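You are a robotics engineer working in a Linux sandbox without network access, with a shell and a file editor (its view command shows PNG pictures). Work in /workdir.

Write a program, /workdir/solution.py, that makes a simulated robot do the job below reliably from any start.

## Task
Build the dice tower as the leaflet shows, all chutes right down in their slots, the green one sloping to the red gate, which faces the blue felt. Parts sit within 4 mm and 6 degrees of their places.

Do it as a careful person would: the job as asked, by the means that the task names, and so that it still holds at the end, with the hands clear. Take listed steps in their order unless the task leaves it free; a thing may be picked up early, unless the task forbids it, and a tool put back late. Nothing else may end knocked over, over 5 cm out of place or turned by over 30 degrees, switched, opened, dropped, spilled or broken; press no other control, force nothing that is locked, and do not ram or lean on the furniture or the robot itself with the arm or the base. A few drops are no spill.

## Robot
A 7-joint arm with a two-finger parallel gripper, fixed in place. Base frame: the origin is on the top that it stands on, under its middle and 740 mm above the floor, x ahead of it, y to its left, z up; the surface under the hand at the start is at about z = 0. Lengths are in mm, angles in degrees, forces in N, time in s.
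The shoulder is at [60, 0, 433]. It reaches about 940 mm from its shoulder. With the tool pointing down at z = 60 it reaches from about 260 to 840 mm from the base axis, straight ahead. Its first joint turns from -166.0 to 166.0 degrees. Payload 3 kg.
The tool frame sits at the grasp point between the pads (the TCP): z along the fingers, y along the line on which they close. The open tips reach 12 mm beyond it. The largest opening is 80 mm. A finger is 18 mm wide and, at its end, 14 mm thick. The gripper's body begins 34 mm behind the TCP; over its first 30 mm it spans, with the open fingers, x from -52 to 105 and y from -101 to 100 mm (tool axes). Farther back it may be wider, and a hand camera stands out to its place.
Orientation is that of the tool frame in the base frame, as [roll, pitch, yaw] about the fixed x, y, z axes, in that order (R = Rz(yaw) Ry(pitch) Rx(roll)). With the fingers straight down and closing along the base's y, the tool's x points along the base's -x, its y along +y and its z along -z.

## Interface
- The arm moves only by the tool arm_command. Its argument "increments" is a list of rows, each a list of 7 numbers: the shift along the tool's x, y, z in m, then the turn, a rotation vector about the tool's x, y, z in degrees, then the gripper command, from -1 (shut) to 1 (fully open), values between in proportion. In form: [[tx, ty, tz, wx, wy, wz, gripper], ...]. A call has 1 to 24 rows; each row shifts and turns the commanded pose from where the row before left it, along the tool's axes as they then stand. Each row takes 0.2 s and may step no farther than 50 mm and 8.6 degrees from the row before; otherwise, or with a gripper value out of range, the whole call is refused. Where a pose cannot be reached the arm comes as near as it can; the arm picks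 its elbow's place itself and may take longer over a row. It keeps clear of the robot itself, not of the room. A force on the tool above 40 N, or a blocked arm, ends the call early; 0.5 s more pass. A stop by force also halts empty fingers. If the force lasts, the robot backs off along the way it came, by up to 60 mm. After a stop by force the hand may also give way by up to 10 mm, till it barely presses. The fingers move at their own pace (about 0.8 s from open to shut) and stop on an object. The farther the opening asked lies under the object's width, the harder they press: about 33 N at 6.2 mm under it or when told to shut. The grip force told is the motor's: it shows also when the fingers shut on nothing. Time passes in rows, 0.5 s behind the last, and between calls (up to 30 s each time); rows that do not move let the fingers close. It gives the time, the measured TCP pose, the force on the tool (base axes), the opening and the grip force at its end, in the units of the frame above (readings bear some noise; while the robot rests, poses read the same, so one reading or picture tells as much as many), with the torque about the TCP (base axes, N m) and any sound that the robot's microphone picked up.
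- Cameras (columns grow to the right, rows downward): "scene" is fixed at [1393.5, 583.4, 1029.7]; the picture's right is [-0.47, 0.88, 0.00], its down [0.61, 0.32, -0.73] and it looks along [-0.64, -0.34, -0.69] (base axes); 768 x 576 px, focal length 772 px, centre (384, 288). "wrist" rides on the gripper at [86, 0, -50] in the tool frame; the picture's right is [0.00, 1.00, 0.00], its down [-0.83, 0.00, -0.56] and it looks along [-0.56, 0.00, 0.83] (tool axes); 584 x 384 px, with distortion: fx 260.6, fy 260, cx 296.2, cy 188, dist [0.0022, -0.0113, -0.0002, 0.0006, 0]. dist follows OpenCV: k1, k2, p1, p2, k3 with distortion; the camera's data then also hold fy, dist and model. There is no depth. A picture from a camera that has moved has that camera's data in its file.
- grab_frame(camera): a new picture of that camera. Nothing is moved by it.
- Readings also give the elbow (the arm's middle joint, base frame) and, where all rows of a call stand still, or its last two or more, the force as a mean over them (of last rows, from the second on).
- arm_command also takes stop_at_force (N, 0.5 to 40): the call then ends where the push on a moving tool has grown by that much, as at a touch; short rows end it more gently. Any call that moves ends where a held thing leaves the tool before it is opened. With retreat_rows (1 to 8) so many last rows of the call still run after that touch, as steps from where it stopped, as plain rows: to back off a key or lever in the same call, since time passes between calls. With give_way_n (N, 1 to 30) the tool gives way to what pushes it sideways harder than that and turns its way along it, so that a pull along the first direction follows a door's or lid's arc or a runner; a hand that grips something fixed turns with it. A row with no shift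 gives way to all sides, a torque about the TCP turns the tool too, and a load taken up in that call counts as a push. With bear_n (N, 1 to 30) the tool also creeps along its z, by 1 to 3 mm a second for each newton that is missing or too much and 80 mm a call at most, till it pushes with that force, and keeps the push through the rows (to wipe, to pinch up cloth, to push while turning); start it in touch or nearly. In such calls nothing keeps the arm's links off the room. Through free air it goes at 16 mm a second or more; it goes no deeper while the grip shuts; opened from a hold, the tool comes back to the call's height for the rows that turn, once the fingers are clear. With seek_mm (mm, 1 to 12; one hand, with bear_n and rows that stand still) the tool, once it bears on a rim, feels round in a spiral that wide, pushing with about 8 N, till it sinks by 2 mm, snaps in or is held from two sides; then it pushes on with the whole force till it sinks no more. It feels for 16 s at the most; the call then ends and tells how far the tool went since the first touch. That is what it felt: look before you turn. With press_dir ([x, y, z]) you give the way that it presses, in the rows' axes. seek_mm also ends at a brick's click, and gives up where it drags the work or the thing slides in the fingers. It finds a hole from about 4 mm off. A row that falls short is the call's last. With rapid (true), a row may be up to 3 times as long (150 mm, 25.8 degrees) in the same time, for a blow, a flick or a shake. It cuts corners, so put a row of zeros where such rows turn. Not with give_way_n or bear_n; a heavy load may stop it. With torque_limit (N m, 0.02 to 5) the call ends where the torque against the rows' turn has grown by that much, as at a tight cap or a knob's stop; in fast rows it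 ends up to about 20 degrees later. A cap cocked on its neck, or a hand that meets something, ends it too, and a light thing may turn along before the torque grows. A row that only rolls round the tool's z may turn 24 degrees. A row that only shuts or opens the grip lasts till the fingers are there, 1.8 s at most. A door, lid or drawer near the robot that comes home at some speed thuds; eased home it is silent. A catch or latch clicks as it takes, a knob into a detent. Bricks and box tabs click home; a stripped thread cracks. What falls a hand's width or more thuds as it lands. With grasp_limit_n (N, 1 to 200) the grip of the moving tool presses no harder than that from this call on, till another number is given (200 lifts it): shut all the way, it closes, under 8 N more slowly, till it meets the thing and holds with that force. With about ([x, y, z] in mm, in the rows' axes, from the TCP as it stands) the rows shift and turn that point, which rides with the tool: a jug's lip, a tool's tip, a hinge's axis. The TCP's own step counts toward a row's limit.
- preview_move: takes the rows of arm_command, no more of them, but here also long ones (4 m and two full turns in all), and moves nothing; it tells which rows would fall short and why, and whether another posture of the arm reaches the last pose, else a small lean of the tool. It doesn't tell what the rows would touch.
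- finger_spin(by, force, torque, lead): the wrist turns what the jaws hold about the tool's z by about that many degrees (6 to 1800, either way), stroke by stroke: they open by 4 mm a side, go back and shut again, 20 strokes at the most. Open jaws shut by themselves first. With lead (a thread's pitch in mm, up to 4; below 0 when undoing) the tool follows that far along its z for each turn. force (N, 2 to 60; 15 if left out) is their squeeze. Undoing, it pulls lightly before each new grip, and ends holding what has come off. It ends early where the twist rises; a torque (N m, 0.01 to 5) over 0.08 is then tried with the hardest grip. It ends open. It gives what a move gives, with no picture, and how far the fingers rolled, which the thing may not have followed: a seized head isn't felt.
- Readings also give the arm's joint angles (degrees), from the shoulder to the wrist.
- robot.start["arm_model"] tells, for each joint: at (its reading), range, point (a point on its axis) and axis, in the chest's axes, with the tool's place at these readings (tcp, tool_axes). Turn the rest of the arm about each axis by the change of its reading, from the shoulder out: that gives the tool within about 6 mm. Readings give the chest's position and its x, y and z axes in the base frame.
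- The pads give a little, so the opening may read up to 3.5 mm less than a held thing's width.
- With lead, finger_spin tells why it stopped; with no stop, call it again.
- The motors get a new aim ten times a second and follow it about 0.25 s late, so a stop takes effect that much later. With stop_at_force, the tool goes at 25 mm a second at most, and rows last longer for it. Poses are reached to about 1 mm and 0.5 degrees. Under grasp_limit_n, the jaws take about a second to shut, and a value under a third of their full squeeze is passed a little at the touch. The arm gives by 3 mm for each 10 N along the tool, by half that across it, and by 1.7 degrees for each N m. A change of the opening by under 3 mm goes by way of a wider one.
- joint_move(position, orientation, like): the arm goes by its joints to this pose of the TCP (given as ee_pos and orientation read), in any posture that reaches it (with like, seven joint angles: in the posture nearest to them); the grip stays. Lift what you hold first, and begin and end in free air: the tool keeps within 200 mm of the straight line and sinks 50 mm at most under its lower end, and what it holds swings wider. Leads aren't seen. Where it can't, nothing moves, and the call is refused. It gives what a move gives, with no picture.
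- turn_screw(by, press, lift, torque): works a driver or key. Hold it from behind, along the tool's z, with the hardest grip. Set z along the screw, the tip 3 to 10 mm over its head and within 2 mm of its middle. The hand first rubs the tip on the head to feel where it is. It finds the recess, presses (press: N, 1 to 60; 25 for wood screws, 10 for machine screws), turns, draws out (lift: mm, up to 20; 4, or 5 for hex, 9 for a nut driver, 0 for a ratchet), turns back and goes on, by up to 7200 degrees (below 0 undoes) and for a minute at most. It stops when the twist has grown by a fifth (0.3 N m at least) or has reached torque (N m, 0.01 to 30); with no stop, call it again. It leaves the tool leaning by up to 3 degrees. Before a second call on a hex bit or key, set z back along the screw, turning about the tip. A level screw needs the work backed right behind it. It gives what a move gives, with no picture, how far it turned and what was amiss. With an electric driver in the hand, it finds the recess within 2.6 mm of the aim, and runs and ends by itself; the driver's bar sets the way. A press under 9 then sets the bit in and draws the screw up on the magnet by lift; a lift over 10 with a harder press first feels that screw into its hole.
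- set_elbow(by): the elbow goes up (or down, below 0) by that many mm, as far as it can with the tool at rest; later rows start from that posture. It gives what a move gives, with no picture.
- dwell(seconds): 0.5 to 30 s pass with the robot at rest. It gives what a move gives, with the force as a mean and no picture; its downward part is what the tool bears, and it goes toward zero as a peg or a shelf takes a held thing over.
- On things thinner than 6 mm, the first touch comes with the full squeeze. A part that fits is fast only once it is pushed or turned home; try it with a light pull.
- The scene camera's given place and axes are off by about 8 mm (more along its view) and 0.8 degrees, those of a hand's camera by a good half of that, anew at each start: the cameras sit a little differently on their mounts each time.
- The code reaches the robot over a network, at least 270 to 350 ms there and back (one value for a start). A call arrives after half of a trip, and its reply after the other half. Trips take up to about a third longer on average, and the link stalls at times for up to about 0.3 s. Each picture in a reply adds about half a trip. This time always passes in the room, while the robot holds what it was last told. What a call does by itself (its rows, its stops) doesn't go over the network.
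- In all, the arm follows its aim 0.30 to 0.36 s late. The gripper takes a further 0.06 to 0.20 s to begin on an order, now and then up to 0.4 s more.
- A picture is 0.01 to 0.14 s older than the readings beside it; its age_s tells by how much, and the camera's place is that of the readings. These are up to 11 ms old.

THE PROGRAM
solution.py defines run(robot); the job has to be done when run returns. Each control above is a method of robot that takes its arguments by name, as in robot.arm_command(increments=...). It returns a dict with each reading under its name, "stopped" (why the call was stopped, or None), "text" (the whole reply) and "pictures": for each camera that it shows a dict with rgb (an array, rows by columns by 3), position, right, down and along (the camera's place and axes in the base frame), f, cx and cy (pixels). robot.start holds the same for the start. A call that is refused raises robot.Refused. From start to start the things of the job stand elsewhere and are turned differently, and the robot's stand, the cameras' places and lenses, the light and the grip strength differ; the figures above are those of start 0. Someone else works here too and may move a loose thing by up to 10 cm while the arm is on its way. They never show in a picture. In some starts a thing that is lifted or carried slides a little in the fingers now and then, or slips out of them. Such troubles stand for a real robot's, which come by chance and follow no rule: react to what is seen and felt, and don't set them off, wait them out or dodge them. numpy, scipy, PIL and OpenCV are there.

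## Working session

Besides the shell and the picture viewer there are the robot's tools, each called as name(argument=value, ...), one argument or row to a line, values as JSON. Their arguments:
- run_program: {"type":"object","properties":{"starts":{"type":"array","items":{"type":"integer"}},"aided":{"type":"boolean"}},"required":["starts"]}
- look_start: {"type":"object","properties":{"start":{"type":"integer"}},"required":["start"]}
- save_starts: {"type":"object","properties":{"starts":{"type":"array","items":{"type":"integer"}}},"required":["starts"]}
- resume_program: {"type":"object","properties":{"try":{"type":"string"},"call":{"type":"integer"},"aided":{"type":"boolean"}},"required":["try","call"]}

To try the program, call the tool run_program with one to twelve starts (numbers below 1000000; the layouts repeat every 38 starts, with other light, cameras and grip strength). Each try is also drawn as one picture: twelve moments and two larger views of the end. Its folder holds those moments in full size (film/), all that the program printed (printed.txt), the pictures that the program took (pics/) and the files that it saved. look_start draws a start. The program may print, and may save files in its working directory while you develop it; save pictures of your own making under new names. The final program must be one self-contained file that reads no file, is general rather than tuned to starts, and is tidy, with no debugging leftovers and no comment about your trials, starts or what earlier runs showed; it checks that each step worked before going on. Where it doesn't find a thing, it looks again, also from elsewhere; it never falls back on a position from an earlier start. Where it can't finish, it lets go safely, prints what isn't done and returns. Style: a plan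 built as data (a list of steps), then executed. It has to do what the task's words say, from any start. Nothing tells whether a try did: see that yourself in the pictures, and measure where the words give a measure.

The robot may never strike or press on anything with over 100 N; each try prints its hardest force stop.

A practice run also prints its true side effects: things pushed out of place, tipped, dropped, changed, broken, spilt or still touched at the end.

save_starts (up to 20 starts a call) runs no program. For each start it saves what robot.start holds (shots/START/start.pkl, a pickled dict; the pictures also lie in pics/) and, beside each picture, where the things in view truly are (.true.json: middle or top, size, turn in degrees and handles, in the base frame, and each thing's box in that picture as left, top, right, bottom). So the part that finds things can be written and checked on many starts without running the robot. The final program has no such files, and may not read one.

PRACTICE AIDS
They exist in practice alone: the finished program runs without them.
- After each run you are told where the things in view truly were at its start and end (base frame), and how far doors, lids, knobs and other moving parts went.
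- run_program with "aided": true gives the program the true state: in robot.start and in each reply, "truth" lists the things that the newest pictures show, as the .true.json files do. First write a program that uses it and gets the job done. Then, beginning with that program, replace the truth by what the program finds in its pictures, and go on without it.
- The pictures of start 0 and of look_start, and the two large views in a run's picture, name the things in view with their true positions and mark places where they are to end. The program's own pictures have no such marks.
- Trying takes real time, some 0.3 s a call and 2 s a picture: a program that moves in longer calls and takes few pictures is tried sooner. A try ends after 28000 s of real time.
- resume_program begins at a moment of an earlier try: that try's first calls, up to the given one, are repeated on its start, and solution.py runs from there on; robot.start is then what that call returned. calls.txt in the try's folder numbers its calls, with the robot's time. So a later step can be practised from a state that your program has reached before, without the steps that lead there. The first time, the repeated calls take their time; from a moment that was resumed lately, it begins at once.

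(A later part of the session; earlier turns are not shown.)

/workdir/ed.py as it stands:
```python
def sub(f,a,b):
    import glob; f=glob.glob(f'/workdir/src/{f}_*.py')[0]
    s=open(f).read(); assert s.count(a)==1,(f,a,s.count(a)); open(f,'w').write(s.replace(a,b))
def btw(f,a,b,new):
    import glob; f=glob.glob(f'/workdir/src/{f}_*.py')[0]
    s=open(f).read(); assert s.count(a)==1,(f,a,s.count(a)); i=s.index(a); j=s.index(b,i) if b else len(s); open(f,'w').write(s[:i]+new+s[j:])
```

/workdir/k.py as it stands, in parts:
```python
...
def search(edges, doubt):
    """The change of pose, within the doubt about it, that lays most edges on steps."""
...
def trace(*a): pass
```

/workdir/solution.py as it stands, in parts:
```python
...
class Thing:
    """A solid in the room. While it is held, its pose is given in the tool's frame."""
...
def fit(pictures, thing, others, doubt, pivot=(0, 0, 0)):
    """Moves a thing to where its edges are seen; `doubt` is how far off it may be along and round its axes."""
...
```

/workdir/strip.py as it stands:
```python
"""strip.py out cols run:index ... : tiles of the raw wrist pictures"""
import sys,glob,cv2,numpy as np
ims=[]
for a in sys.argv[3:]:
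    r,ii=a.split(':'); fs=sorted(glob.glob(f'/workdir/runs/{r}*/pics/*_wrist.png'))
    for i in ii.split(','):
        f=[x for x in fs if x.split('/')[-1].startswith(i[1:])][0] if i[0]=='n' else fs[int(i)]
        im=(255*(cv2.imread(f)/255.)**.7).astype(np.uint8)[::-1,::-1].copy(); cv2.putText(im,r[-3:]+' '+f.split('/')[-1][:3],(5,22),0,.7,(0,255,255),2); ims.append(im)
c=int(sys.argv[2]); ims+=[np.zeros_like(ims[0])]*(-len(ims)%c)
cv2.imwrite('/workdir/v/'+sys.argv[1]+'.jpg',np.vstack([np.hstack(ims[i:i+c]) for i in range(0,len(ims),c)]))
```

```bash
cd /workdir && cat > /tmp/q.py <<'EOF'
import glob,re,numpy as np
for f in sorted(glob.glob('runs/04[0-9]*/trace.txt')+glob.glob('runs/03[3-9]*/trace.txt')):
    L=open(f).read().split('\n'); by={}
    last=None; tr={}
    for l in L:
        m=re.search(r'\] pic (\d+)',l)
        if m: last=m[1]
        if 'TRUTH held' in l: tr[last]=re.search(r'err\(tool\) (\[.*?\]) tilt (\S+) est (\S+)',l).groups()
        m=re.search(r'fit \d+ (.*) held pics \[(\d+)\] q (\S+) n (\d+)',l)
        if m: by.setdefault((m[1],m[2]),[]).append((float(m[3]),int(m[4])))
    for (n,p),v in by.items():
        if len(v)>1:
            print(f[5:17],n,p,'first',v[0],'sag',sorted(set(v[1:10]),reverse=True)[:1],sorted([q for q,_ in v[1:10]],reverse=True)[4:6],'swung',sorted(set(v[11::2]),reverse=True)[:4],tr.get(p))
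EOF
python3 /tmp/q.py | cut -c1-230 | tail -90
```

```text
033_start120 crown 104 first (0.6, 158) sag [(0.6, 159)] [0.38, 0.32] swung [] ('[-0.87 -0.98  0.04]', '0', '0.07')
033_start120 crown 105 first (0.55, 160) sag [(0.57, 158)] [0.4, 0.33] swung [] ('[-1.06 -0.75  0.04]', '1', '0.20')
033_start120 crown 106 first (0.56, 159) sag [(0.57, 159)] [0.4, 0.35] swung [] ('[-0.68 -1.05  0.34]', '1', '0.33')
033_start131 crown 136 first (0.56, 130) sag [(0.58, 130)] [0.48, 0.4] swung [] ('[0.08 1.4  0.13]', '0', '0.09')
033_start131 crown 137 first (0.59, 130) sag [(0.59, 130)] [0.5, 0.4] swung [] ('[ 1.04 -0.28 -0.38]', '1', '0.30')
033_start131 crown 138 first (0.56, 130) sag [(0.57, 129)] [0.49, 0.48] swung [] ('[ 1.01  0.06 -0.9 ]', '1', '0.12')
034_start136 green chute 59 first (0.33, 121) sag [(0.51, 130)] [0.36, 0.34] swung [] ('[ 3.52 -0.86 -6.65]', '28', '0.19')
034_start136 green chute 61 first (0.33, 122) sag [(0.53, 135)] [0.38, 0.35] swung [] ('[ 3.3  -1.83 -6.84]', '28', '0.19')
034_start136 green chute 63 first (0.51, 136) sag [(0.53, 129)] [0.32, 0.31] swung [] ('[  9.14  -1.52 -13.51]', '32', '0.19')
034_start136 green chute 65 first (0.51, 135) sag [(0.52, 130)] [0.32, 0.29] swung [] ('[  9.03  -0.92 -13.26]', '32', '0.29')
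034_start136 green chute 67 first (0.49, 137) sag [(0.52, 130)] [0.3, 0.3] swung [] ('[  9.    -1.72 -14.22]', '32', '0.28')
034_start138 first yellow chute 43 first (0.5, 94) sag [(0.62, 73)] [0.5, 0.32] swung [] ('[ 2.79 -0.58  8.28]', '88', '89.88')
034_start138 first yellow chute 44 first (0.44, 71) sag [(0.56, 67)] [0.48, 0.45] swung [] ('[ 1.15  1.2  11.31]', '89', '90.15')
034_start139 second yellow chute 74 first (0.56, 83) sag [(0.8, 84)] [0.46, 0.45] swung [] ('[-1.17 -0.22  1.01]', '90', '89.77')
034_start140 crown 84 first (0.56, 139) sag [(0.59, 139)] [0.53, 0.52] swung [] ('[-0.49 -0.23 -0.  ]', '0', '0.06')
034_start143 green chute 45 first (0.36, 117) sag [(0.82, 123)] [0.48, 0.45] swung [] ('[3.48 1.78 2.77]', '0', '0.27')
034_start143 red wall 87 first (0.57, 74) sag [(0.39, 193)] [0.35, 0.34] swung [] ('[-4.72 -0.27  2.18]', '4', '0.30')
042_start150 first yellow chute 45 first (0.58, 62) sag [(0.58, 62)] [0.4, 0.34] swung [] ('[-0.72 -1.   -0.49]', '82', '80.75')
042_start150 first yellow chute 52 first (0.56, 102) sag [(0.58, 97)] [0.54, 0.34] swung [] ('[ 0.34 -1.   -0.09]', '90', '89.96')
042_start150 crown 86 first (0.6, 118) sag [(0.6, 118)] [0.42, 0.31] swung [] ('[0.73 0.07 0.04]', '0', '0.20')
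042_start154 crown 69 first (0.59, 156) sag [(0.6, 156)] [0.39, 0.32] swung [] ('[-0.61 -0.44 -0.14]', '0', '0.08')
045_start163 crown 84 first (0.6, 139) sag [(0.6, 139)] [0.45, 0.33] swung [] ('[ 0.03 -0.51  0.23]', '0', '0.22')
046_start177 crown 69 first (0.3, 168) sag [(0.55, 178)] [0.32, 0.32] swung [] ('[ 0.36 -0.76  8.79]', '0', '0.21')
046_start177 crown 70 first (0.59, 176) sag [(0.59, 177)] [0.33, 0.31] swung [] ('[ 0.06  0.11 -0.32]', '1', '0.27')
046_start177 crown 71 first (0.52, 176) sag [(0.53, 178)] [0.33, 0.32] swung [(0.55, 39), (0.53, 178), (0.53, 176), (0.45, 117)] ('[ 0.6  -0.23 -0.04]', '1', '0.27')
046_start177 crown 72 first (0.31, 40) sag [(0.38, 45)] [0.33, 0.28] swung [(0.48, 177), (0.35, 44), (0.34, 51), (0.3, 85)] ('[-17.6    2.91   9.77]', '45', '90.07')
046_start177 crown 79 first (0.6, 162) sag [(0.61, 162)] [0.35, 0.33] swung [] ('[-0.87 -1.01 -0.16]', '0', '0.14')
```

```bash
cd /workdir && cat > /tmp/p.py <<'EOF'
from ed import sub,btw
btw('e','''    """Fits a thing from each of some poses''','''def swing_of''','''    """Fits a thing from each of some poses, once for each doubt; gives the best pose reached and its quality.

    A pose that leaves far fewer edges in view than the others counts for less.
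    """
    trials = [Thing(thing.name, thing.shape, pose, thing.held) for pose in poses]
    fits = [[fit(pictures, trial, others, doubt, pivot) for doubt in doubts][-1] for trial in trials]
    most = max(1, *(result.count for result in fits))
    qualities = [result.quality * min(1, 2 * result.count / most) ** 0.25 for result in fits]
    return trials[np.argmax(qualities)].pose, max(qualities)


''')
EOF
PYTHONPATH=. python3 /tmp/p.py && python3 dev.py && cat final.py && python3 final.py && cp solution.py final_v15.py && rm -rf src_v15 && cp -r src src_v15 && grep -n "trace\|pickle\|open(\|truth" solution.py; python3 -m pyflakes solution.py; wc -l solution.py; head -40 solution.py
```

```text
"""final.py: builds the clean solution.py"""
import glob,re,ast
src=''.join(open(f).read() for f in sorted(glob.glob('/workdir/src/[a-z]_*.py')))
src=''.join(l for l in src.splitlines(True) if not re.match(r'\s*trace\(.*\)\s*$',l))
assert 'trace' not in src
src=re.sub(r'\n{4,}','\n\n\n',src)
src=re.sub(r'\n\n\n(    )',r'\n\n\1',src)
tree=ast.parse(src)
names=[n.id for n in ast.walk(tree) if isinstance(n,ast.Name) and isinstance(n.ctx,ast.Load)]+[n.attr for n in ast.walk(tree) if isinstance(n,ast.Attribute)]
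for n in ast.walk(tree):
    if isinstance(n,(ast.FunctionDef,ast.ClassDef)) and n.name not in names and not n.name.startswith('__') and n.name!='run': print('unused def',n.name)
    if isinstance(n,ast.Name) and isinstance(n.ctx,ast.Store) and n.id not in names and n.id!='_': print('unused name',n.id,n.lineno)
    if isinstance(n,ast.FunctionDef):
        loads={m.id for m in ast.walk(n) if isinstance(m,ast.Name) and isinstance(m.ctx,ast.Load)}
        for m in ast.walk(n):
            if isinstance(m,ast.Name) and isinstance(m.ctx,ast.Store) and m.id not in loads and m.id!='_': print('unused local',n.name,m.id,m.lineno)
        for a in n.args.args:
            if a.arg not in loads and a.arg!='self': print('unused arg',n.name,a.arg)
open('/workdir/solution.py','w').write(src)
print(len(src.splitlines()),'lines; longest',max(map(len,src.splitlines())))
2312 lines; longest 131
2312 solution.py
"""Builds the dice tower: side walls, three chutes, end walls, crown.

Lengths are in mm, angles in degrees, forces in N. Poses are 4 x 4 matrices in the base frame.
"""
import contextlib
import copy
import itertools
from collections import namedtuple

import cv2
import numpy as np
from scipy.optimize import least_squares
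from scipy.sparse.csgraph import dijkstra
from scipy.spatial.transform import Rotation

# ------------------------------------------------------------------------------------ poses

X, Y, Z = np.eye(3)


def shift(x=0.0, y=0.0, z=0.0):
    pose = np.eye(4)
    pose[:3, 3] = x, y, z
    return pose


def spin(axis, angle):
    """Rotation matrices about a coordinate axis (0, 1 or 2), for any array of angles."""
    angle = np.radians(angle)
    out = np.zeros(np.shape(angle) + (3, 3))
    i, j = (axis + 1) % 3, (axis + 2) % 3
    out[..., axis, axis] = 1
    out[..., i, i] = out[..., j, j] = np.cos(angle)
    out[..., j, i] = np.sin(angle)
    out[..., i, j] = -np.sin(angle)
    return out


def frame(rotation, position=(0, 0, 0)):
    """The pose of a rotation and a position; either may be many."""
python3.13: No module named pyflakes
```

run_program(
  starts=[348,349,350,351,352,353,354,355,356,357,358,359],
)

```text
start 348: the program ran to its end; ended at 650 s after 320 calls; force stops 0; side effects: none; picture: runs/047_start348/film.png
truly, at the start (base frame, mm): tower base middle [403.0, 378.0, 14.0], turned -97.0 degrees; long chute middle [663.0, 323.0, 42.0], turned 154.0 degrees; short chute middle [693.0, 386.0, 29.0], turned 154.0 degrees; short chute middle [723.0, 449.0, 29.0], turned 154.0 degrees; slotted side wall middle [822.0, 402.0, 95.0], turned 154.0 degrees; slotted side wall middle [792.0, 339.0, 95.0], turned -26.0 degrees; blue end wall middle [148.0, 411.0, 95.0], turned -172.0 degrees; red gate wall middle [139.0, 480.0, 95.0], turned -172.0 degrees; tower crown middle [46.0, 364.0, 23.0], turned -172.0 degrees; dice tower leaflet middle [390.0, 65.0, 133.0], turned 178.0 degrees
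truly, at the end (base frame, mm): tower base middle [358.0, 325.0, 14.0], turned -95.0 degrees; long chute middle [363.0, 381.0, 58.0], turned 175.0 degrees; short chute middle [362.0, 369.0, 114.0], turned -5.0 degrees; short chute middle [364.0, 390.0, 155.0], turned 175.0 degrees; slotted side wall middle [393.0, 377.0, 96.0], turned -95.0 degrees; slotted side wall middle [332.0, 382.0, 96.0], turned -95.0 degrees; blue end wall middle [365.0, 410.0, 96.0], turned 175.0 degrees; red gate wall middle [360.0, 349.0, 96.0], turned 175.0 degrees; tower crown middle [363.0, 380.0, 188.0], turned 175.0 degrees; tower wall tray middle [93.0, 409.0, 13.0], turned -172.0 degrees; dice tower leaflet middle [390.0, 65.0, 133.0], turned 178.0 degrees
Trying to measure the camera's mount: the pictures of the base do not agree.
The dice tower is built.

start 349: the program ran to its end; ended at 625 s after 306 calls; force stops 0; side effects: none; picture: runs/047_start349/film.png
truly, at the start (base frame, mm): tower base middle [252.0, -450.0, 14.0], turned 85.0 degrees; long chute middle [250.0, -720.0, 42.0], turned 103.0 degrees; short chute middle [319.0, -704.0, 29.0], turned 103.0 degrees; short chute middle [387.0, -689.0, 29.0], turned 103.0 degrees; slotted side wall middle [411.0, -796.0, 95.0], turned 103.0 degrees; slotted side wall middle [343.0, -812.0, 95.0], turned -77.0 degrees; blue end wall middle [323.0, -212.0, 95.0], turned 93.0 degrees; red gate wall middle [393.0, -208.0, 95.0], turned 93.0 degrees; tower crown middle [334.0, -89.0, 23.0], turned 13.0 degrees; dice tower leaflet middle [5.0, -486.0, 133.0], turned 83.0 degrees; tower chute tray middle [336.0, -757.0, 13.0], turned 103.0 degrees
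truly, at the end (base frame, mm): tower base middle [253.0, -450.0, 14.0], turned 72.0 degrees; long chute middle [234.0, -503.0, 58.0], turned 161.0 degrees; short chute middle [239.0, -492.0, 114.0], turned 161.0 degrees; short chute middle [233.0, -512.0, 155.0], turned 161.0 degrees; slotted side wall middle [206.0, -492.0, 96.0], turned 71.0 degrees; slotted side wall middle [264.0, -512.0, 96.0], turned 72.0 degrees; blue end wall middle [226.0, -531.0, 96.0], turned -18.0 degrees; red gate wall middle [245.0, -473.0, 96.0], turned -19.0 degrees; tower crown middle [235.0, -503.0, 188.0], turned -19.0 degrees; dice tower leaflet middle [5.0, -486.0, 133.0], turned 83.0 degrees; tower chute tray middle [338.0, -757.0, 13.0], turned 102.0 degrees; tower wall tray middle [325.0, -156.0, 13.0], turned 93.0 degrees
The dice tower is built.

start 350: the program ran to its end; ended at 594 s after 297 calls; force stops 0; side effects: none; picture: runs/047_start350/film.png
truly, at the start (base frame, mm): tower base middle [518.0, 337.0, 14.0], turned -71.0 degrees; long chute middle [751.0, 239.0, 42.0], turned -167.0 degrees; short chute middle [736.0, 307.0, 29.0], turned -167.0 degrees; short chute middle [720.0, 375.0, 29.0], turned -167.0 degrees; slotted side wall middle [827.0, 400.0, 95.0], turned -167.0 degrees; slotted side wall middle [843.0, 332.0, 95.0], turned 13.0 degrees; blue end wall middle [213.0, 360.0, 95.0], turned -167.0 degrees; red gate wall middle [198.0, 428.0, 95.0], turned -167.0 degrees; tower crown middle [96.0, 359.0, 23.0], turned -155.0 degrees; dice tower leaflet middle [454.0, 33.0, 133.0], turned -179.0 degrees
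truly, at the end (base frame, mm): tower base middle [518.0, 337.0, 14.0], turned -71.0 degrees; long chute middle [499.0, 390.0, 58.0], turned -161.0 degrees; short chute middle [503.0, 379.0, 114.0], turned -161.0 degrees; short chute middle [497.0, 400.0, 155.0], turned -161.0 degrees; slotted side wall middle [529.0, 399.0, 96.0], turned -71.0 degrees; slotted side wall middle [471.0, 380.0, 96.0], turned -71.0 degrees; blue end wall middle [490.0, 419.0, 96.0], turned -161.0 degrees; red gate wall middle [510.0, 360.0, 96.0], turned -161.0 degrees; tower crown middle [500.0, 389.0, 188.0], turned 109.0 degrees; dice tower leaflet middle [454.0, 33.0, 133.0], turned -179.0 degrees; tower chute tray middle [788.0, 324.0, 13.0], turned -167.0 degrees; tower wall tray middle [159.0, 352.0, 13.0], turned -167.0 degrees
The dice tower is built.

start 351: the program ran to its end; ended at 596 s after 299 calls; force stops 0; side effects: none; picture: runs/047_start351/film.png
truly, at the start (base frame, mm): tower base middle [588.0, 192.0, 14.0], turned -77.0 degrees; long chute middle [330.0, 83.0, 42.0], turned 40.0 degrees; short chute middle [375.0, 30.0, 29.0], turned 40.0 degrees; short chute middle [420.0, -23.0, 29.0], turned 40.0 degrees; slotted side wall middle [336.0, -95.0, 95.0], turned 40.0 degrees; slotted side wall middle [291.0, -41.0, 95.0], turned -140.0 degrees; blue end wall middle [701.0, 389.0, 95.0], turned 47.0 degrees; red gate wall middle [752.0, 342.0, 95.0], turned 47.0 degrees; tower crown middle [670.0, 459.0, 23.0], turned 151.0 degrees; dice tower leaflet middle [323.0, 430.0, 133.0], turned 37.0 degrees; tower chute tray middle [336.0, -9.0, 13.0], turned 40.0 degrees; tower wall tray middle [742.0, 426.0, 13.0], turned 47.0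 degrees
truly, at the end (base frame, mm): tower base middle [588.0, 192.0, 14.0], turned -77.0 degrees; long chute middle [575.0, 246.0, 58.0], turned 14.0 degrees; short chute middle [579.0, 235.0, 114.0], turned 14.0 degrees; short chute middle [572.0, 256.0, 155.0], turned 14.0 degrees; slotted side wall middle [606.0, 253.0, 96.0], turned -77.0 degrees; slotted side wall middle [546.0, 238.0, 96.0], turned -76.0 degrees; blue end wall middle [568.0, 276.0, 96.0], turned 14.0 degrees; red gate wall middle [583.0, 216.0, 96.0], turned 14.0 degrees; tower crown middle [576.0, 246.0, 188.0], turned 104.0 degrees; dice tower leaflet middle [323.0, 430.0, 133.0], turned 37.0 degrees; tower wall tray middle [742.0, 426.0, 13.0], turned 47.0 degrees; tower chute tray middle [337.0, -10.0, 13.0], turned 40.0 degrees
The dice tower is built.

start 352: the program ran to its end; ended at 675 s after 340 calls; force stops 0; side effects: none; picture: runs/047_start352/film.png
truly, at the start (base frame, mm): tower base middle [503.0, 157.0, 14.0], turned -89.0 degrees; long chute middle [329.0, -29.0, 42.0], turned 43.0 degrees; short chute middle [376.0, -80.0, 29.0], turned 43.0 degrees; short chute middle [424.0, -132.0, 29.0], turned 43.0 degrees; slotted side wall middle [343.0, -206.0, 95.0], turned 43.0 degrees; slotted side wall middle [296.0, -155.0, 95.0], turned -137.0 degrees; blue end wall middle [706.0, 324.0, 95.0], turned 50.0 degrees; red gate wall middle [760.0, 279.0, 95.0], turned 50.0 degrees; tower crown middle [663.0, 384.0, 23.0], turned 63.0 degrees; dice tower leaflet middle [309.0, 374.0, 133.0], turned 29.0 degrees; tower wall tray middle [746.0, 362.0, 13.0], turned 50.0 degrees
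truly, at the end (base frame, mm): tower base middle [524.0, 158.0, 14.0], turned -89.0 degrees; long chute middle [523.0, 214.0, 58.0], turned 1.0 degrees; short chute middle [523.0, 202.0, 114.0], turned 1.0 degrees; short chute middle [523.0, 223.0, 155.0], turned -179.0 degrees; slotted side wall middle [554.0, 213.0, 96.0], turned -89.0 degrees; slotted side wall middle [492.0, 212.0, 96.0], turned -89.0 degrees; blue end wall middle [522.0, 243.0, 96.0], turned 1.0 degrees; red gate wall middle [523.0, 182.0, 96.0], turned 1.0 degrees; tower crown middle [523.0, 213.0, 188.0], turned 1.0 degrees; dice tower leaflet middle [309.0, 374.0, 133.0], turned 29.0 degrees; tower wall tray middle [746.0, 363.0, 13.0], turned 50.0 degrees
Trying to stand the blue wall: the arm was stopped (stopped in row 1: the held thing left the tool; the commanded pose is now the measured one).
The dice tower is built.

start 353: the program ran to its end; ended at 598 s after 305 calls; force stops 0; side effects: none; picture: runs/047_start353/film.png
truly, at the start (base frame, mm): tower base middle [434.0, -340.0, 14.0], turned -129.0 degrees; long chute middle [184.0, -293.0, 42.0], turned 11.0 degrees; short chute middle [197.0, -362.0, 29.0], turned 11.0 degrees; short chute middle [211.0, -430.0, 29.0], turned 11.0 degrees; slotted side wall middle [103.0, -451.0, 95.0], turned 11.0 degrees; slotted side wall middle [89.0, -383.0, 95.0], turned -169.0 degrees; blue end wall middle [755.0, -359.0, 95.0], turned -7.0 degrees; red gate wall middle [746.0, -428.0, 95.0], turned -7.0 degrees; tower crown middle [612.0, -481.0, 15.0], turned 177.0 degrees; dice tower leaflet middle [503.0, -70.0, 133.0], turned -9.0 degrees
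truly, at the end (base frame, mm): tower base middle [432.0, -431.0, 14.0], turned -138.0 degrees; long chute middle [473.0, -393.0, 58.0], turned 132.0 degrees; short chute middle [465.0, -402.0, 114.0], turned -48.0 degrees; short chute middle [480.0, -387.0, 155.0], turned 132.0 degrees; slotted side wall middle [493.0, -417.0, 96.0], turned -138.0 degrees; slotted side wall middle [452.0, -372.0, 96.0], turned -138.0 degrees; blue end wall middle [495.0, -374.0, 96.0], turned -47.0 degrees; red gate wall middle [450.0, -415.0, 96.0], turned -48.0 degrees; tower crown middle [472.0, -395.0, 188.0], turned 133.0 degrees; dice tower leaflet middle [503.0, -70.0, 133.0], turned -9.0 degrees; tower wall tray middle [809.0, -370.0, 13.0], turned -7.0 degrees; tower chute tray middle [144.0, -378.0, 13.0], turned 11.0 degrees
Trying to set the base to hand: the base has moved.
The dice tower is built.

start 354: the program ran to its end; ended at 624 s after 310 calls; force stops 0; side effects: none; picture: runs/047_start354/film.png
truly, at the start (base frame, mm): tower base middle [446.0, 357.0, 14.0], turned 11.0 degrees; long chute middle [757.0, 238.0, 42.0], turned -155.0 degrees; short chute middle [727.0, 302.0, 29.0], turned -155.0 degrees; short chute middle [698.0, 365.0, 29.0], turned -155.0 degrees; slotted side wall middle [798.0, 411.0, 95.0], turned -155.0 degrees; slotted side wall middle [827.0, 348.0, 95.0], turned 25.0 degrees; blue end wall middle [186.0, 317.0, 95.0], turned -172.0 degrees; red gate wall middle [177.0, 386.0, 95.0], turned -172.0 degrees; tower crown middle [74.0, 334.0, 23.0], turned -149.0 degrees; dice tower leaflet middle [460.0, 20.0, 133.0], turned 174.0 degrees; tower wall tray middle [131.0, 314.0, 13.0], turned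 -172.0 degrees; tower chute tray middle [775.0, 329.0, 13.0], turned -155.0 degrees
truly, at the end (base frame, mm): tower base middle [446.0, 357.0, 14.0], turned -29.0 degrees; long chute middle [397.0, 384.0, 58.0], turned -119.0 degrees; short chute middle [408.0, 379.0, 114.0], turned -119.0 degrees; short chute middle [389.0, 389.0, 155.0], turned -119.0 degrees; slotted side wall middle [413.0, 410.0, 96.0], turned -29.0 degrees; slotted side wall middle [383.0, 356.0, 96.0], turned -29.0 degrees; blue end wall middle [371.0, 398.0, 96.0], turned -119.0 degrees; red gate wall middle [425.0, 369.0, 96.0], turned -119.0 degrees; tower crown middle [398.0, 383.0, 188.0], turned 151.0 degrees; tower wall tray middle [131.0, 314.0, 13.0], turned -172.0 degrees; dice tower leaflet middle [460.0, 20.0, 133.0], turned 174.0 degrees; tower chute tray middle [775.0, 329.0, 13.0], turned -155.0 degrees
The dice tower is built.

start 355: the program ran to its end; ended at 482 s after 222 calls; force stops 0; side effects: none; picture: runs/047_start355/film.png
truly, at the start (base frame, mm): tower base middle [439.0, 334.0, 14.0], turned 63.0 degrees; long chute middle [737.0, 238.0, 42.0], turned -173.0 degrees; short chute middle [728.0, 308.0, 29.0], turned -173.0 degrees; short chute middle [719.0, 377.0, 29.0], turned -173.0 degrees; slotted side wall middle [828.0, 391.0, 95.0], turned -173.0 degrees; slotted side wall middle [837.0, 322.0, 95.0], turned 7.0 degrees; blue end wall middle [201.0, 332.0, 95.0], turned 175.0 degrees; red gate wall middle [207.0, 402.0, 95.0], turned 175.0 degrees; tower crown middle [89.0, 366.0, 23.0], turned -173.0 degrees; tower wall tray middle [147.0, 341.0, 13.0], turned 175.0 degrees; dice tower leaflet middle [453.0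, 23.0, 133.0], turned 173.0 degrees
truly, at the end (base frame, mm): tower base middle [396.0, 282.0, 14.0], turned 133.0 degrees; long chute middle [433.0, 160.0, 22.0], turned 12.0 degrees; short chute middle [728.0, 308.0, 29.0], turned -173.0 degrees; short chute middle [719.0, 377.0, 29.0], turned -173.0 degrees; slotted side wall middle [410.0, 220.0, 96.0], turned 133.0 degrees; slotted side wall middle [456.0, 262.0, 96.0], turned 133.0 degrees; blue end wall middle [201.0, 332.0, 95.0], turned 175.0 degrees; red gate wall middle [207.0, 402.0, 95.0], turned 175.0 degrees; tower crown middle [89.0, 366.0, 23.0], turned -173.0 degrees; dice tower leaflet middle [453.0, 23.0, 133.0], turned 173.0 degrees; tower wall tray middle [147.0, 341.0, 13.0], turned 175.0 degrees; tower chute tray middle [782.0, 320.0, 13.0], turned -173.0 degrees
Trying to set the base to hand: the base has moved.
Trying to slide in the green chute: the arm was stopped (the held thing left the tool; the commanded pose is now the measured one).
Trying to slide in the green chute: there is no grip on the green chute as it lies.
Trying to slide in the green chute: there is no grip on the green chute as it lies.
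Trying to slide in the green chute: there is no grip on the green chute as it lies.
Trying to slide in the green chute: there is no grip on the green chute as it lies.
Trying to slide in the green chute: there is no grip on the green chute as it lies.
Trying to slide in the green chute: there is no grip on the green chute as it lies.
Not done: slide in the green chute, slide in the middle chute, slide in the top chute, stand the red gate wall, stand the blue wall, put on the crown.

start 356: the program ran to its end; ended at 567 s after 290 calls; force stops 0; side effects: none; picture: runs/047_start356/film.png
truly, at the start (base frame, mm): tower base middle [443.0, 380.0, 14.0], turned 122.0 degrees; long chute middle [741.0, 243.0, 42.0], turned -171.0 degrees; short chute middle [730.0, 312.0, 29.0], turned -171.0 degrees; short chute middle [719.0, 381.0, 29.0], turned -171.0 degrees; slotted side wall middle [827.0, 399.0, 95.0], turned -171.0 degrees; slotted side wall middle [839.0, 330.0, 95.0], turned 9.0 degrees; blue end wall middle [208.0, 333.0, 95.0], turned -173.0 degrees; red gate wall middle [200.0, 402.0, 95.0], turned -173.0 degrees; tower crown middle [106.0, 316.0, 23.0], turned -152.0 degrees; dice tower leaflet middle [468.0, 7.0, 133.0], turned 165.0 degrees
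truly, at the end (base frame, mm): tower base middle [443.0, 381.0, 14.0], turned 122.0 degrees; long chute middle [473.0, 333.0, 58.0], turned -148.0 degrees; short chute middle [467.0, 343.0, 114.0], turned -148.0 degrees; short chute middle [478.0, 325.0, 155.0], turned -148.0 degrees; slotted side wall middle [446.0, 318.0, 96.0], turned 122.0 degrees; blue end wall middle [488.0, 308.0, 96.0], turned -148.0 degrees; red gate wall middle [456.0, 360.0, 96.0], turned -148.0 degrees; tower crown middle [472.0, 333.0, 188.0], turned 122.0 degrees; tower chute tray middle [784.0, 324.0, 13.0], turned -170.0 degrees; dice tower leaflet middle [468.0, 7.0, 133.0], turned 165.0 degrees; tower wall tray middle [153.0, 331.0, 13.0], turned -173.0 degrees
The dice tower is built.

start 357: the program ran to its end; ended at 1227 s after 658 calls; force stops 0; side effects: none; picture: runs/047_start357/film.png
truly, at the start (base frame, mm): tower base middle [557.0, 173.0, 14.0], turned -86.0 degrees; long chute middle [303.0, 17.0, 42.0], turned 41.0 degrees; short chute middle [349.0, -35.0, 29.0], turned 41.0 degrees; short chute middle [395.0, -88.0, 29.0], turned 41.0 degrees; slotted side wall middle [312.0, -160.0, 95.0], turned 41.0 degrees; slotted side wall middle [266.0, -108.0, 95.0], turned -139.0 degrees; blue end wall middle [700.0, 338.0, 95.0], turned 55.0 degrees; red gate wall middle [757.0, 298.0, 95.0], turned 55.0 degrees; tower crown middle [799.0, 396.0, 23.0], turned 14.0 degrees; tower chute tray middle [311.0, -75.0, 13.0], turned 41.0 degrees
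truly, at the end (base frame, mm): tower base middle [556.0, 173.0, 14.0], turned -86.0 degrees; long chute middle [552.0, 229.0, 58.0], turned 4.0 degrees; short chute middle [554.0, 217.0, 114.0], turned 4.0 degrees; short chute middle [551.0, 238.0, 155.0], turned -176.0 degrees; slotted side wall middle [584.0, 230.0, 96.0], turned -86.0 degrees; slotted side wall middle [522.0, 226.0, 96.0], turned -86.0 degrees; blue end wall middle [550.0, 259.0, 96.0], turned 4.0 degrees; red gate wall middle [555.0, 197.0, 96.0], turned 4.0 degrees; tower crown middle [790.0, 406.0, 23.0], turned 14.0 degrees; dice tower leaflet middle [288.0, 374.0, 133.0], turned 41.0 degrees
Trying to put on the crown: the arm was stopped (the held thing left the tool; the commanded pose is now the measured one).
Trying to put on the crown: cannot find the crown.
Trying to put on the crown: cannot find the crown.
Trying to put on the crown: cannot find the crown.
Trying to put on the crown: cannot find the crown.
Trying to put on the crown: cannot find the crown.
Trying to put on the crown: cannot find the crown.
Not done: put on the crown.

start 358: the program ran to its end; ended at 596 s after 293 calls; force stops 0; side effects: none; picture: runs/047_start358/film.png
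truly, at the start (base frame, mm): tower base middle [445.0, 299.0, 14.0], turned 84.0 degrees; long chute middle [313.0, 127.0, 42.0], turned 38.0 degrees; short chute middle [356.0, 71.0, 29.0], turned 38.0 degrees; short chute middle [399.0, 16.0, 29.0], turned 38.0 degrees; slotted side wall middle [312.0, -51.0, 95.0], turned 38.0 degrees; slotted side wall middle [269.0, 4.0, 95.0], turned -142.0 degrees; blue end wall middle [688.0, 439.0, 95.0], turned 39.0 degrees; red gate wall middle [732.0, 385.0, 95.0], turned 39.0 degrees; tower crown middle [643.0, 233.0, 15.0], turned -44.0 degrees; tower chute tray middle [316.0, 34.0, 13.0], turned 38.0 degrees
truly, at the end (base frame, mm): tower base middle [445.0, 299.0, 14.0], turned 84.0 degrees; long chute middle [439.0, 243.0, 58.0], turned -6.0 degrees; short chute middle [441.0, 255.0, 114.0], turned -6.0 degrees; short chute middle [437.0, 234.0, 155.0], turned -6.0 degrees; slotted side wall middle [409.0, 248.0, 96.0], turned 84.0 degrees; slotted side wall middle [470.0, 241.0, 96.0], turned 84.0 degrees; blue end wall middle [436.0, 214.0, 96.0], turned -6.0 degrees; red gate wall middle [443.0, 275.0, 96.0], turned -6.0 degrees; tower crown middle [439.0, 244.0, 188.0], turned -6.0 degrees; dice tower leaflet middle [276.0, 472.0, 133.0], turned 42.0 degrees; tower chute tray middle [314.0, 36.0, 13.0], turned 38.0 degrees; tower wall tray middle [733.0, 471.0, 13.0], turned 39.0 degrees
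The dice tower is built.

start 359: the program ran to its end; ended at 620 s after 307 calls; force stops 0; side effects: none; picture: runs/047_start359/film.png
truly, at the start (base frame, mm): tower base middle [547.0, 115.0, 14.0], turned 83.0 degrees; long chute middle [304.0, 29.0, 42.0], turned 43.0 degrees; short chute middle [352.0, -22.0, 29.0], turned 43.0 degrees; short chute middle [400.0, -73.0, 29.0], turned 43.0 degrees; slotted side wall middle [320.0, -148.0, 95.0], turned 43.0 degrees; slotted side wall middle [272.0, -98.0, 95.0], turned -137.0 degrees; blue end wall middle [749.0, 315.0, 95.0], turned 63.0 degrees; red gate wall middle [812.0, 283.0, 95.0], turned 63.0 degrees; tower crown middle [778.0, 436.0, 23.0], turned -97.0 degrees; dice tower leaflet middle [317.0, 332.0, 133.0], turned 52.0 degrees
truly, at the end (base frame, mm): tower base middle [547.0, 115.0, 14.0], turned 83.0 degrees; long chute middle [541.0, 59.0, 58.0], turned -7.0 degrees; short chute middle [541.0, 71.0, 114.0], turned -7.0 degrees; short chute middle [539.0, 50.0, 155.0], turned -7.0 degrees; slotted side wall middle [510.0, 64.0, 96.0], turned 83.0 degrees; slotted side wall middle [571.0, 57.0, 96.0], turned 83.0 degrees; blue end wall middle [537.0, 30.0, 96.0], turned -7.0 degrees; red gate wall middle [544.0, 91.0, 96.0], turned -7.0 degrees; tower crown middle [540.0, 60.0, 188.0], turned 173.0 degrees; tower chute tray middle [313.0, -62.0, 13.0], turned 43.0 degrees; dice tower leaflet middle [317.0, 332.0, 133.0], turned 52.0 degrees
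The dice tower is built.
```

View /workdir/runs/047_start355/film.png

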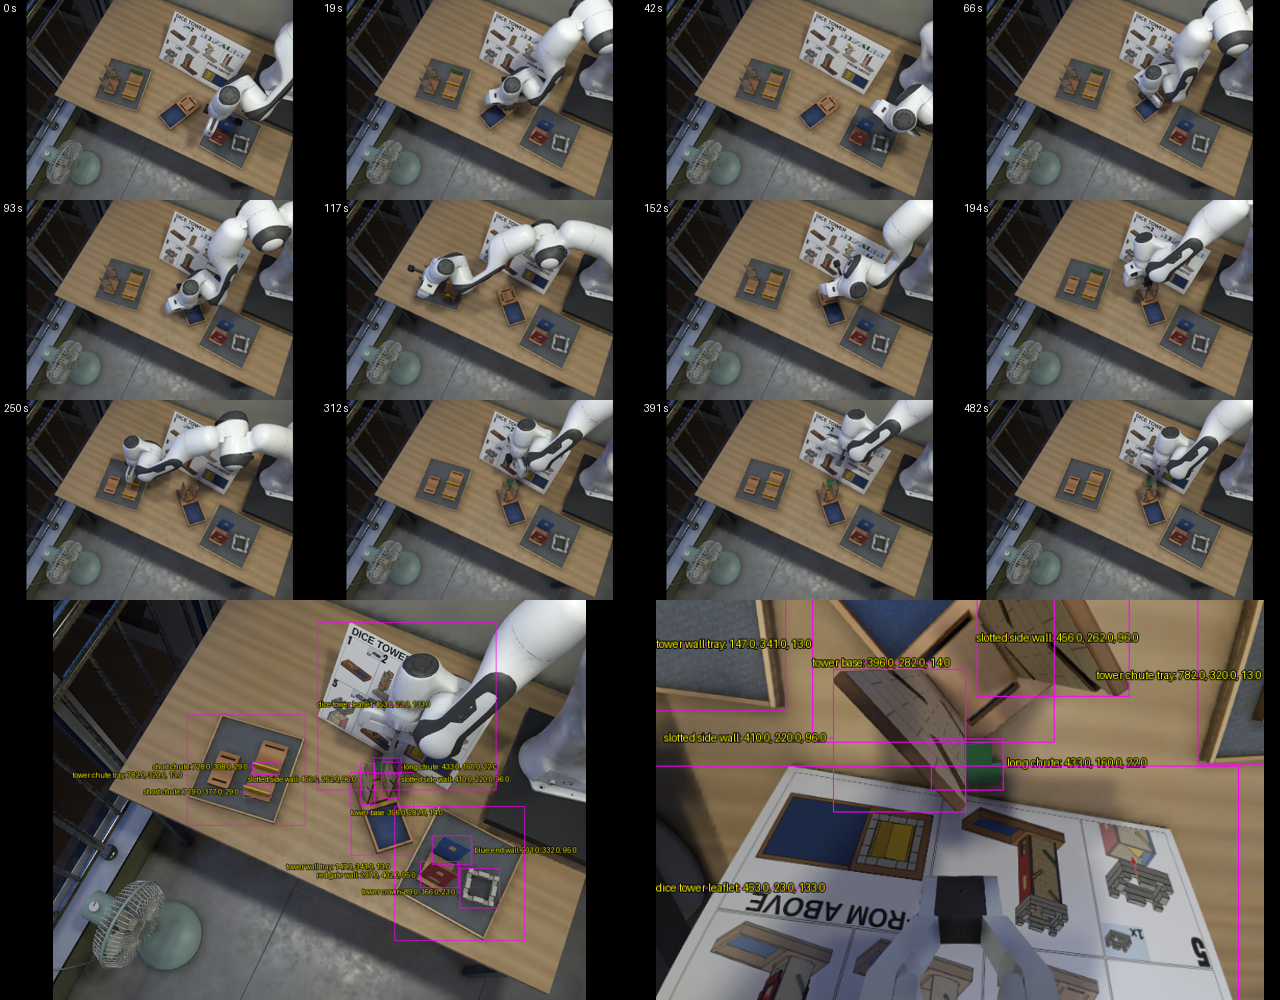

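```bash
cd /workdir; ls runs/047_start355/pics | grep png | tail -40 | tr '\n' ' '; echo; grep -n "" runs/047_start355/calls.txt | sed -n 120,175p | cut -c1-150; ls runs/047_start357/pics | grep png | sed -n 55,100p | tr '\n' ' '; sed -n 268,310p runs/047_start357/calls.txt | cut -c1-150; cat rawpic.py
```

```text
051_wrist.png 064_wrist.png 069_wrist.png 075_wrist.png 082_wrist.png 085_wrist.png 090_wrist.png 095_wrist.png 105_wrist.png 109_wrist.png 115_wrist.png 122_wrist.png 125_wrist.png 130_wrist.png 134_wrist.png 144_wrist.png 147_wrist.png 153_wrist.png 158_wrist.png 162_wrist.png 168_wrist.png 172_wrist.png 175_wrist.png 179_wrist.png 183_wrist.png 189_wrist.png 193_wrist.png 199_wrist.png 205_wrist.png 209_wrist.png 215_wrist.png 221_wrist.png 225_wrist.png 231_wrist.png 237_wrist.png 241_wrist.png 246_wrist.png 252_wrist.png 256_wrist.png 262_wrist.png 
120:120 235.2 s joint_move
121:121 236.6 s dwell
122:122 238.7 s arm_command
123:123 239.0 s grab_frame
124:124 240.8 s arm_command
125:125 243.8 s arm_command
126:126 245.1 s arm_command
127:127 247.2 s arm_command
128:128 247.6 s grab_frame
129:129 250.0 s arm_command
130:130 252.2 s arm_command
131:131 252.5 s grab_frame
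132:132 254.4 s joint_move
133:133 257.2 s joint_move
134:134 258.5 s dwell
135:135 260.9 s joint_move
136:136 262.2 s dwell
137:137 262.5 s grab_frame
138:138 264.9 s joint_move
139:139 266.1 s dwell
140:140 266.5 s grab_frame
141:141 270.4 s joint_move
142:142 271.6 s dwell
143:143 271.9 s grab_frame
144:144 274.6 s joint_move
145:145 277.4 s joint_move
146:146 278.7 s dwell
147:147 279.0 s grab_frame
148:148 283.9 s joint_move
149:149 285.2 s dwell
150:150 285.6 s grab_frame
151:151 296.6 s dwell
152:152 298.6 s joint_move
153:153 299.9 s joint_move
154:154 301.2 s dwell
155:155 301.5 s grab_frame
156:156 304.1 s joint_move
157:157 307.0 s joint_move
158:158 308.3 s dwell
159:159 308.6 s grab_frame
160:160 312.3 s joint_move
161:161 316.1 s joint_move
162:162 317.7 s joint_move
163:163 319.0 s dwell
164:164 319.3 s grab_frame
165:165 331.3 s dwell
166:166 334.6 s joint_move
167:167 337.3 s joint_move
168:168 338.6 s dwell
169:169 338.9 s grab_frame
170:170 341.6 s joint_move
171:171 344.4 s joint_move
172:172 345.7 s dwell
173:173 346.0 s grab_frame
174:174 349.8 s joint_move
175:175 353.5 s joint_move
297_wrist.png 303_wrist.png 306_wrist.png 310_wrist.png 315_wrist.png 323_wrist.png 326_wrist.png 332_wrist.png 337_wrist.png 340_wrist.png 345_wrist.png 349_wrist.png 352_wrist.png 355_wrist.png 358_wrist.png 361_wrist.png 364_wrist.png 367_wrist.png 371_wrist.png 374_wrist.png 379_wrist.png 382_wrist.png 385_wrist.png 388_wrist.png 392_wrist.png 395_wrist.png 398_wrist.png 401_wrist.png 404_wrist.png 408_wrist.png 411_wrist.png 415_wrist.png 418_wrist.png 421_wrist.png 424_wrist.png 427_wrist.png 430_wrist.png 433_wrist.png 436_wrist.png 442_wrist.png 445_wrist.png 448_wrist.png 451_wrist.png 454_wrist.png 457_wrist.png 460_wrist.png 268 559.0 s arm_command
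269 560.3 s dwell
270 560.6 s grab_frame
271 564.5 s arm_command
272 566.5 s arm_command
273 568.8 s arm_command
274 570.8 s arm_command
275 573.5 s arm_command
276 576.1 s arm_command
277 578.7 s arm_command
278 579.0 s grab_frame
279 582.8 s joint_move
280 584.1 s dwell
281 584.5 s grab_frame
282 589.8 s joint_move
283 592.1 s joint_move
284 593.4 s dwell
285 595.6 s arm_command
286 596.0 s grab_frame
287 597.9 s arm_command
288 600.8 s arm_command
289 602.2 s arm_command
290 604.4 s arm_command
291 604.7 s grab_frame
292 607.3 s arm_command
293 609.4 s arm_command
294 609.7 s grab_frame
295 612.4 s joint_move
296 613.7 s dwell
297 618.6 s joint_move
298 619.9 s dwell
299 620.2 s grab_frame
300 623.2 s joint_move
301 624.5 s dwell
302 624.8 s grab_frame
303 628.2 s joint_move
304 629.5 s dwell
305 629.8 s grab_frame
306 631.7 s joint_move
307 633.0 s dwell
308 633.3 s grab_frame
309 637.5 s joint_move
310 638.8 s dwell
from show import *
import json
def raw(run,n,white=None,opening=0):
    d=rundir(run); f=glob.glob(f'{d}/pics/{n:03d}_*.png')[0]; data=json.load(open(f[:-3]+'json')); data['rgb']=cv2.imread(f)[:,:,::-1]
    p=Picture(data,np.eye(4),np.zeros(7),opening,True,white); p.n=n; return p
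```

```bash
cd /workdir && python3 strip.py a 3 047_start357:n340,n345,n349,n352,n355,n358,n361,n364,n367,n371,n374,n379 && python3 strip.py b 3 047_start355:n153,n158,n162,n168,n172,n175,n179,n183,n189; cat show.py t_seek.py t_ins.py | head -120
```

```text
"""show.py run f12 p7 ... : overlays of fits / plain pictures"""
import sys,glob,pickle
from k import *
def rundir(r): return glob.glob(f'/workdir/runs/{r}*')[0]
def getpic(d,n,corr=None):
    x=pickle.load(open(f'{d}/p{n:03d}.pkl','rb')); data=dict(x['data'],rgb=cv2.imdecode(x['png'],1))
    p=Picture(data,x['corr'] if corr is None else corr,x['q'],x['opening'],x['camera']=='wrist',x['white']); p.x=x; p.n=n; return p
def getfits(d):
    out={}
    with open(f'{d}/fits.pkl','rb') as f:
        while True:
            try: x=pickle.load(f); out[x['id']]=x
            except EOFError: return out
def mk(name,pose,held):
    t=Thing(name,SHAPES[name],pose); t.held=held; return t
def draw(p,things=(),others=(),S=1.6,gamma=.75):
    im=cv2.resize((255*(p.rgb[:,:,::-1]/255)**gamma).astype(np.uint8),None,fx=S,fy=S,interpolation=cv2.INTER_CUBIC)
    for t in things:
        e=find_edges(p,t,list(others),np.zeros(3),3)
        if e is None: continue
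        miss,w=nearest_steps(e,np.zeros(len(e.pixels)),.8)
        for u,m,ww in zip(e.pixels,miss,w):
            cv2.circle(im,tuple(np.round(((u+.5)*S-.5)*8).astype(int).tolist()),7,(0,255,0) if ww>.25 else (255,0,255),-1,cv2.LINE_AA,3)
    if p.tool is not None: im=im[::-1,::-1].copy()
    else: im=cv2.resize(im,(int(584*S),int(384*S)))
    cv2.putText(im,str(p.n),(5,25),0,.8,(0,255,255),2)
    return im
def tile(ims,name='v/a.jpg',cols=None):
    cols=cols or (1 if len(ims)==1 else 2 if len(ims)<=4 else 3)
    ims=ims+[np.zeros_like(ims[0])]*(-len(ims)%cols)
    cv2.imwrite('/workdir/'+name,np.vstack([np.hstack(ims[i:i+cols]) for i in range(0,len(ims),cols)]))
if __name__=='__main__':
    d=rundir(sys.argv[1]); ims=[]; S=1.4 if len(sys.argv)<=6 else 1.0
    for a in sys.argv[2:]:
        if a[0]=='f':
            F=getfits(d); fs=[F[int(i)] for i in a[1:].split(',')]; f=fs[0]
            ims.append(draw(getpic(d,f['pics'][-1],f['corr']),[mk(g['name'],g['after'],g['held']) for g in fs],[mk(*o) for o in f['others'] if o[0] not in [g['name'] for g in fs]],S))
        else: ims.append(draw(getpic(d,int(a[1:])),S=S))
    tile(ims)
"""replays recorded wide/close seeks with the present code"""
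from show import *
import re,sys,time
np.set_printoptions(precision=0,suppress=True,linewidth=200)
class R(Room):
    def __init__(s,P):
        s.P=list(P); s.things={n:mk(n,*v) for n,v in P[0].x['things'].items()}
    def look(s,*a):
        if not s.P: raise OutOfReach()
        return s.P.pop(0)
import k
for d in sorted(glob.glob('/workdir/runs/'+sys.argv[1]+'*')):
    pics=[]; last=None; n=0
    for l in open(d+'/trace.txt'):
        m=re.match(r'\[\d+\] pic (\d+)',l)
        if m: pics.append(int(m[1]))
        m=re.match(r'\[\d+\] seek (.*) (\d\.\d\d) (.*)',l)
        if m and n<int(sys.argv[2]):
            n+=1; name=m[1]; P=[getpic(d,i) for i in pics[-3:]]
            close=P[-1].x['things'][name][0] is not None
            if not close: P=P[-2:]
            B=R(P); part=B.things[name]; out=[]
            k.trace=lambda *a: out.append(a)
            c=P[-1].pose[:3,3]-P[-1].pose[:3,2]*P[-1].pose[2,3]/P[-1].pose[2,2]
            around=apply(part.pose,part.shape.middle) if close else c
            B.seek_in(part,CLOSE_VIEWS if close else WIDE_VIEWS,around,90 if close else 320,0)
            print(d[-12:],pics[-1],name,'close' if close else 'wide ','old',m[2],m[3],'new %.2f'%out[0][2],out[0][3],flush=True)
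        if 'inspect' in l and n<int(sys.argv[2]): print('      ',l.strip())
from show import *
import k
np.set_printoptions(precision=1,suppress=True,linewidth=200)
k.trace=print
class R(Handler):
    def __init__(s,P):
        s.P=list(P); s.things={n:mk(n,*v) for n,v in P[0].x['things'].items()}; s.racked=set(); s.built=[]
    def look(s,*a):
        if not s.P: raise OutOfReach()
        return s.P.pop(0)
for r,ns in (('034_start140',(94,95,96)),('034_start142',(96,97,98))):
    d=rundir(r); B=R([getpic(d,n) for n in ns]); c=B.things['crown']; c.pose=up(-7)@c.pose
    print(r,bool(B.inspect(c,apply(c.pose,c.shape.middle))))
d=rundir('034_start136'); p=getpic(d,59); B=R([p]); c=B.things['green chute']
class H: opening=72
B.hand=H; print(apply(c.seen_at(p),c.shape.middle)); B.check_hold(c,p); print(apply(c.seen_at(p),c.shape.middle),np.degrees(np.arccos(c.seen_at(p)[2,2])),[t for t in p.x['truth'] if 'long' in t['name']])
```

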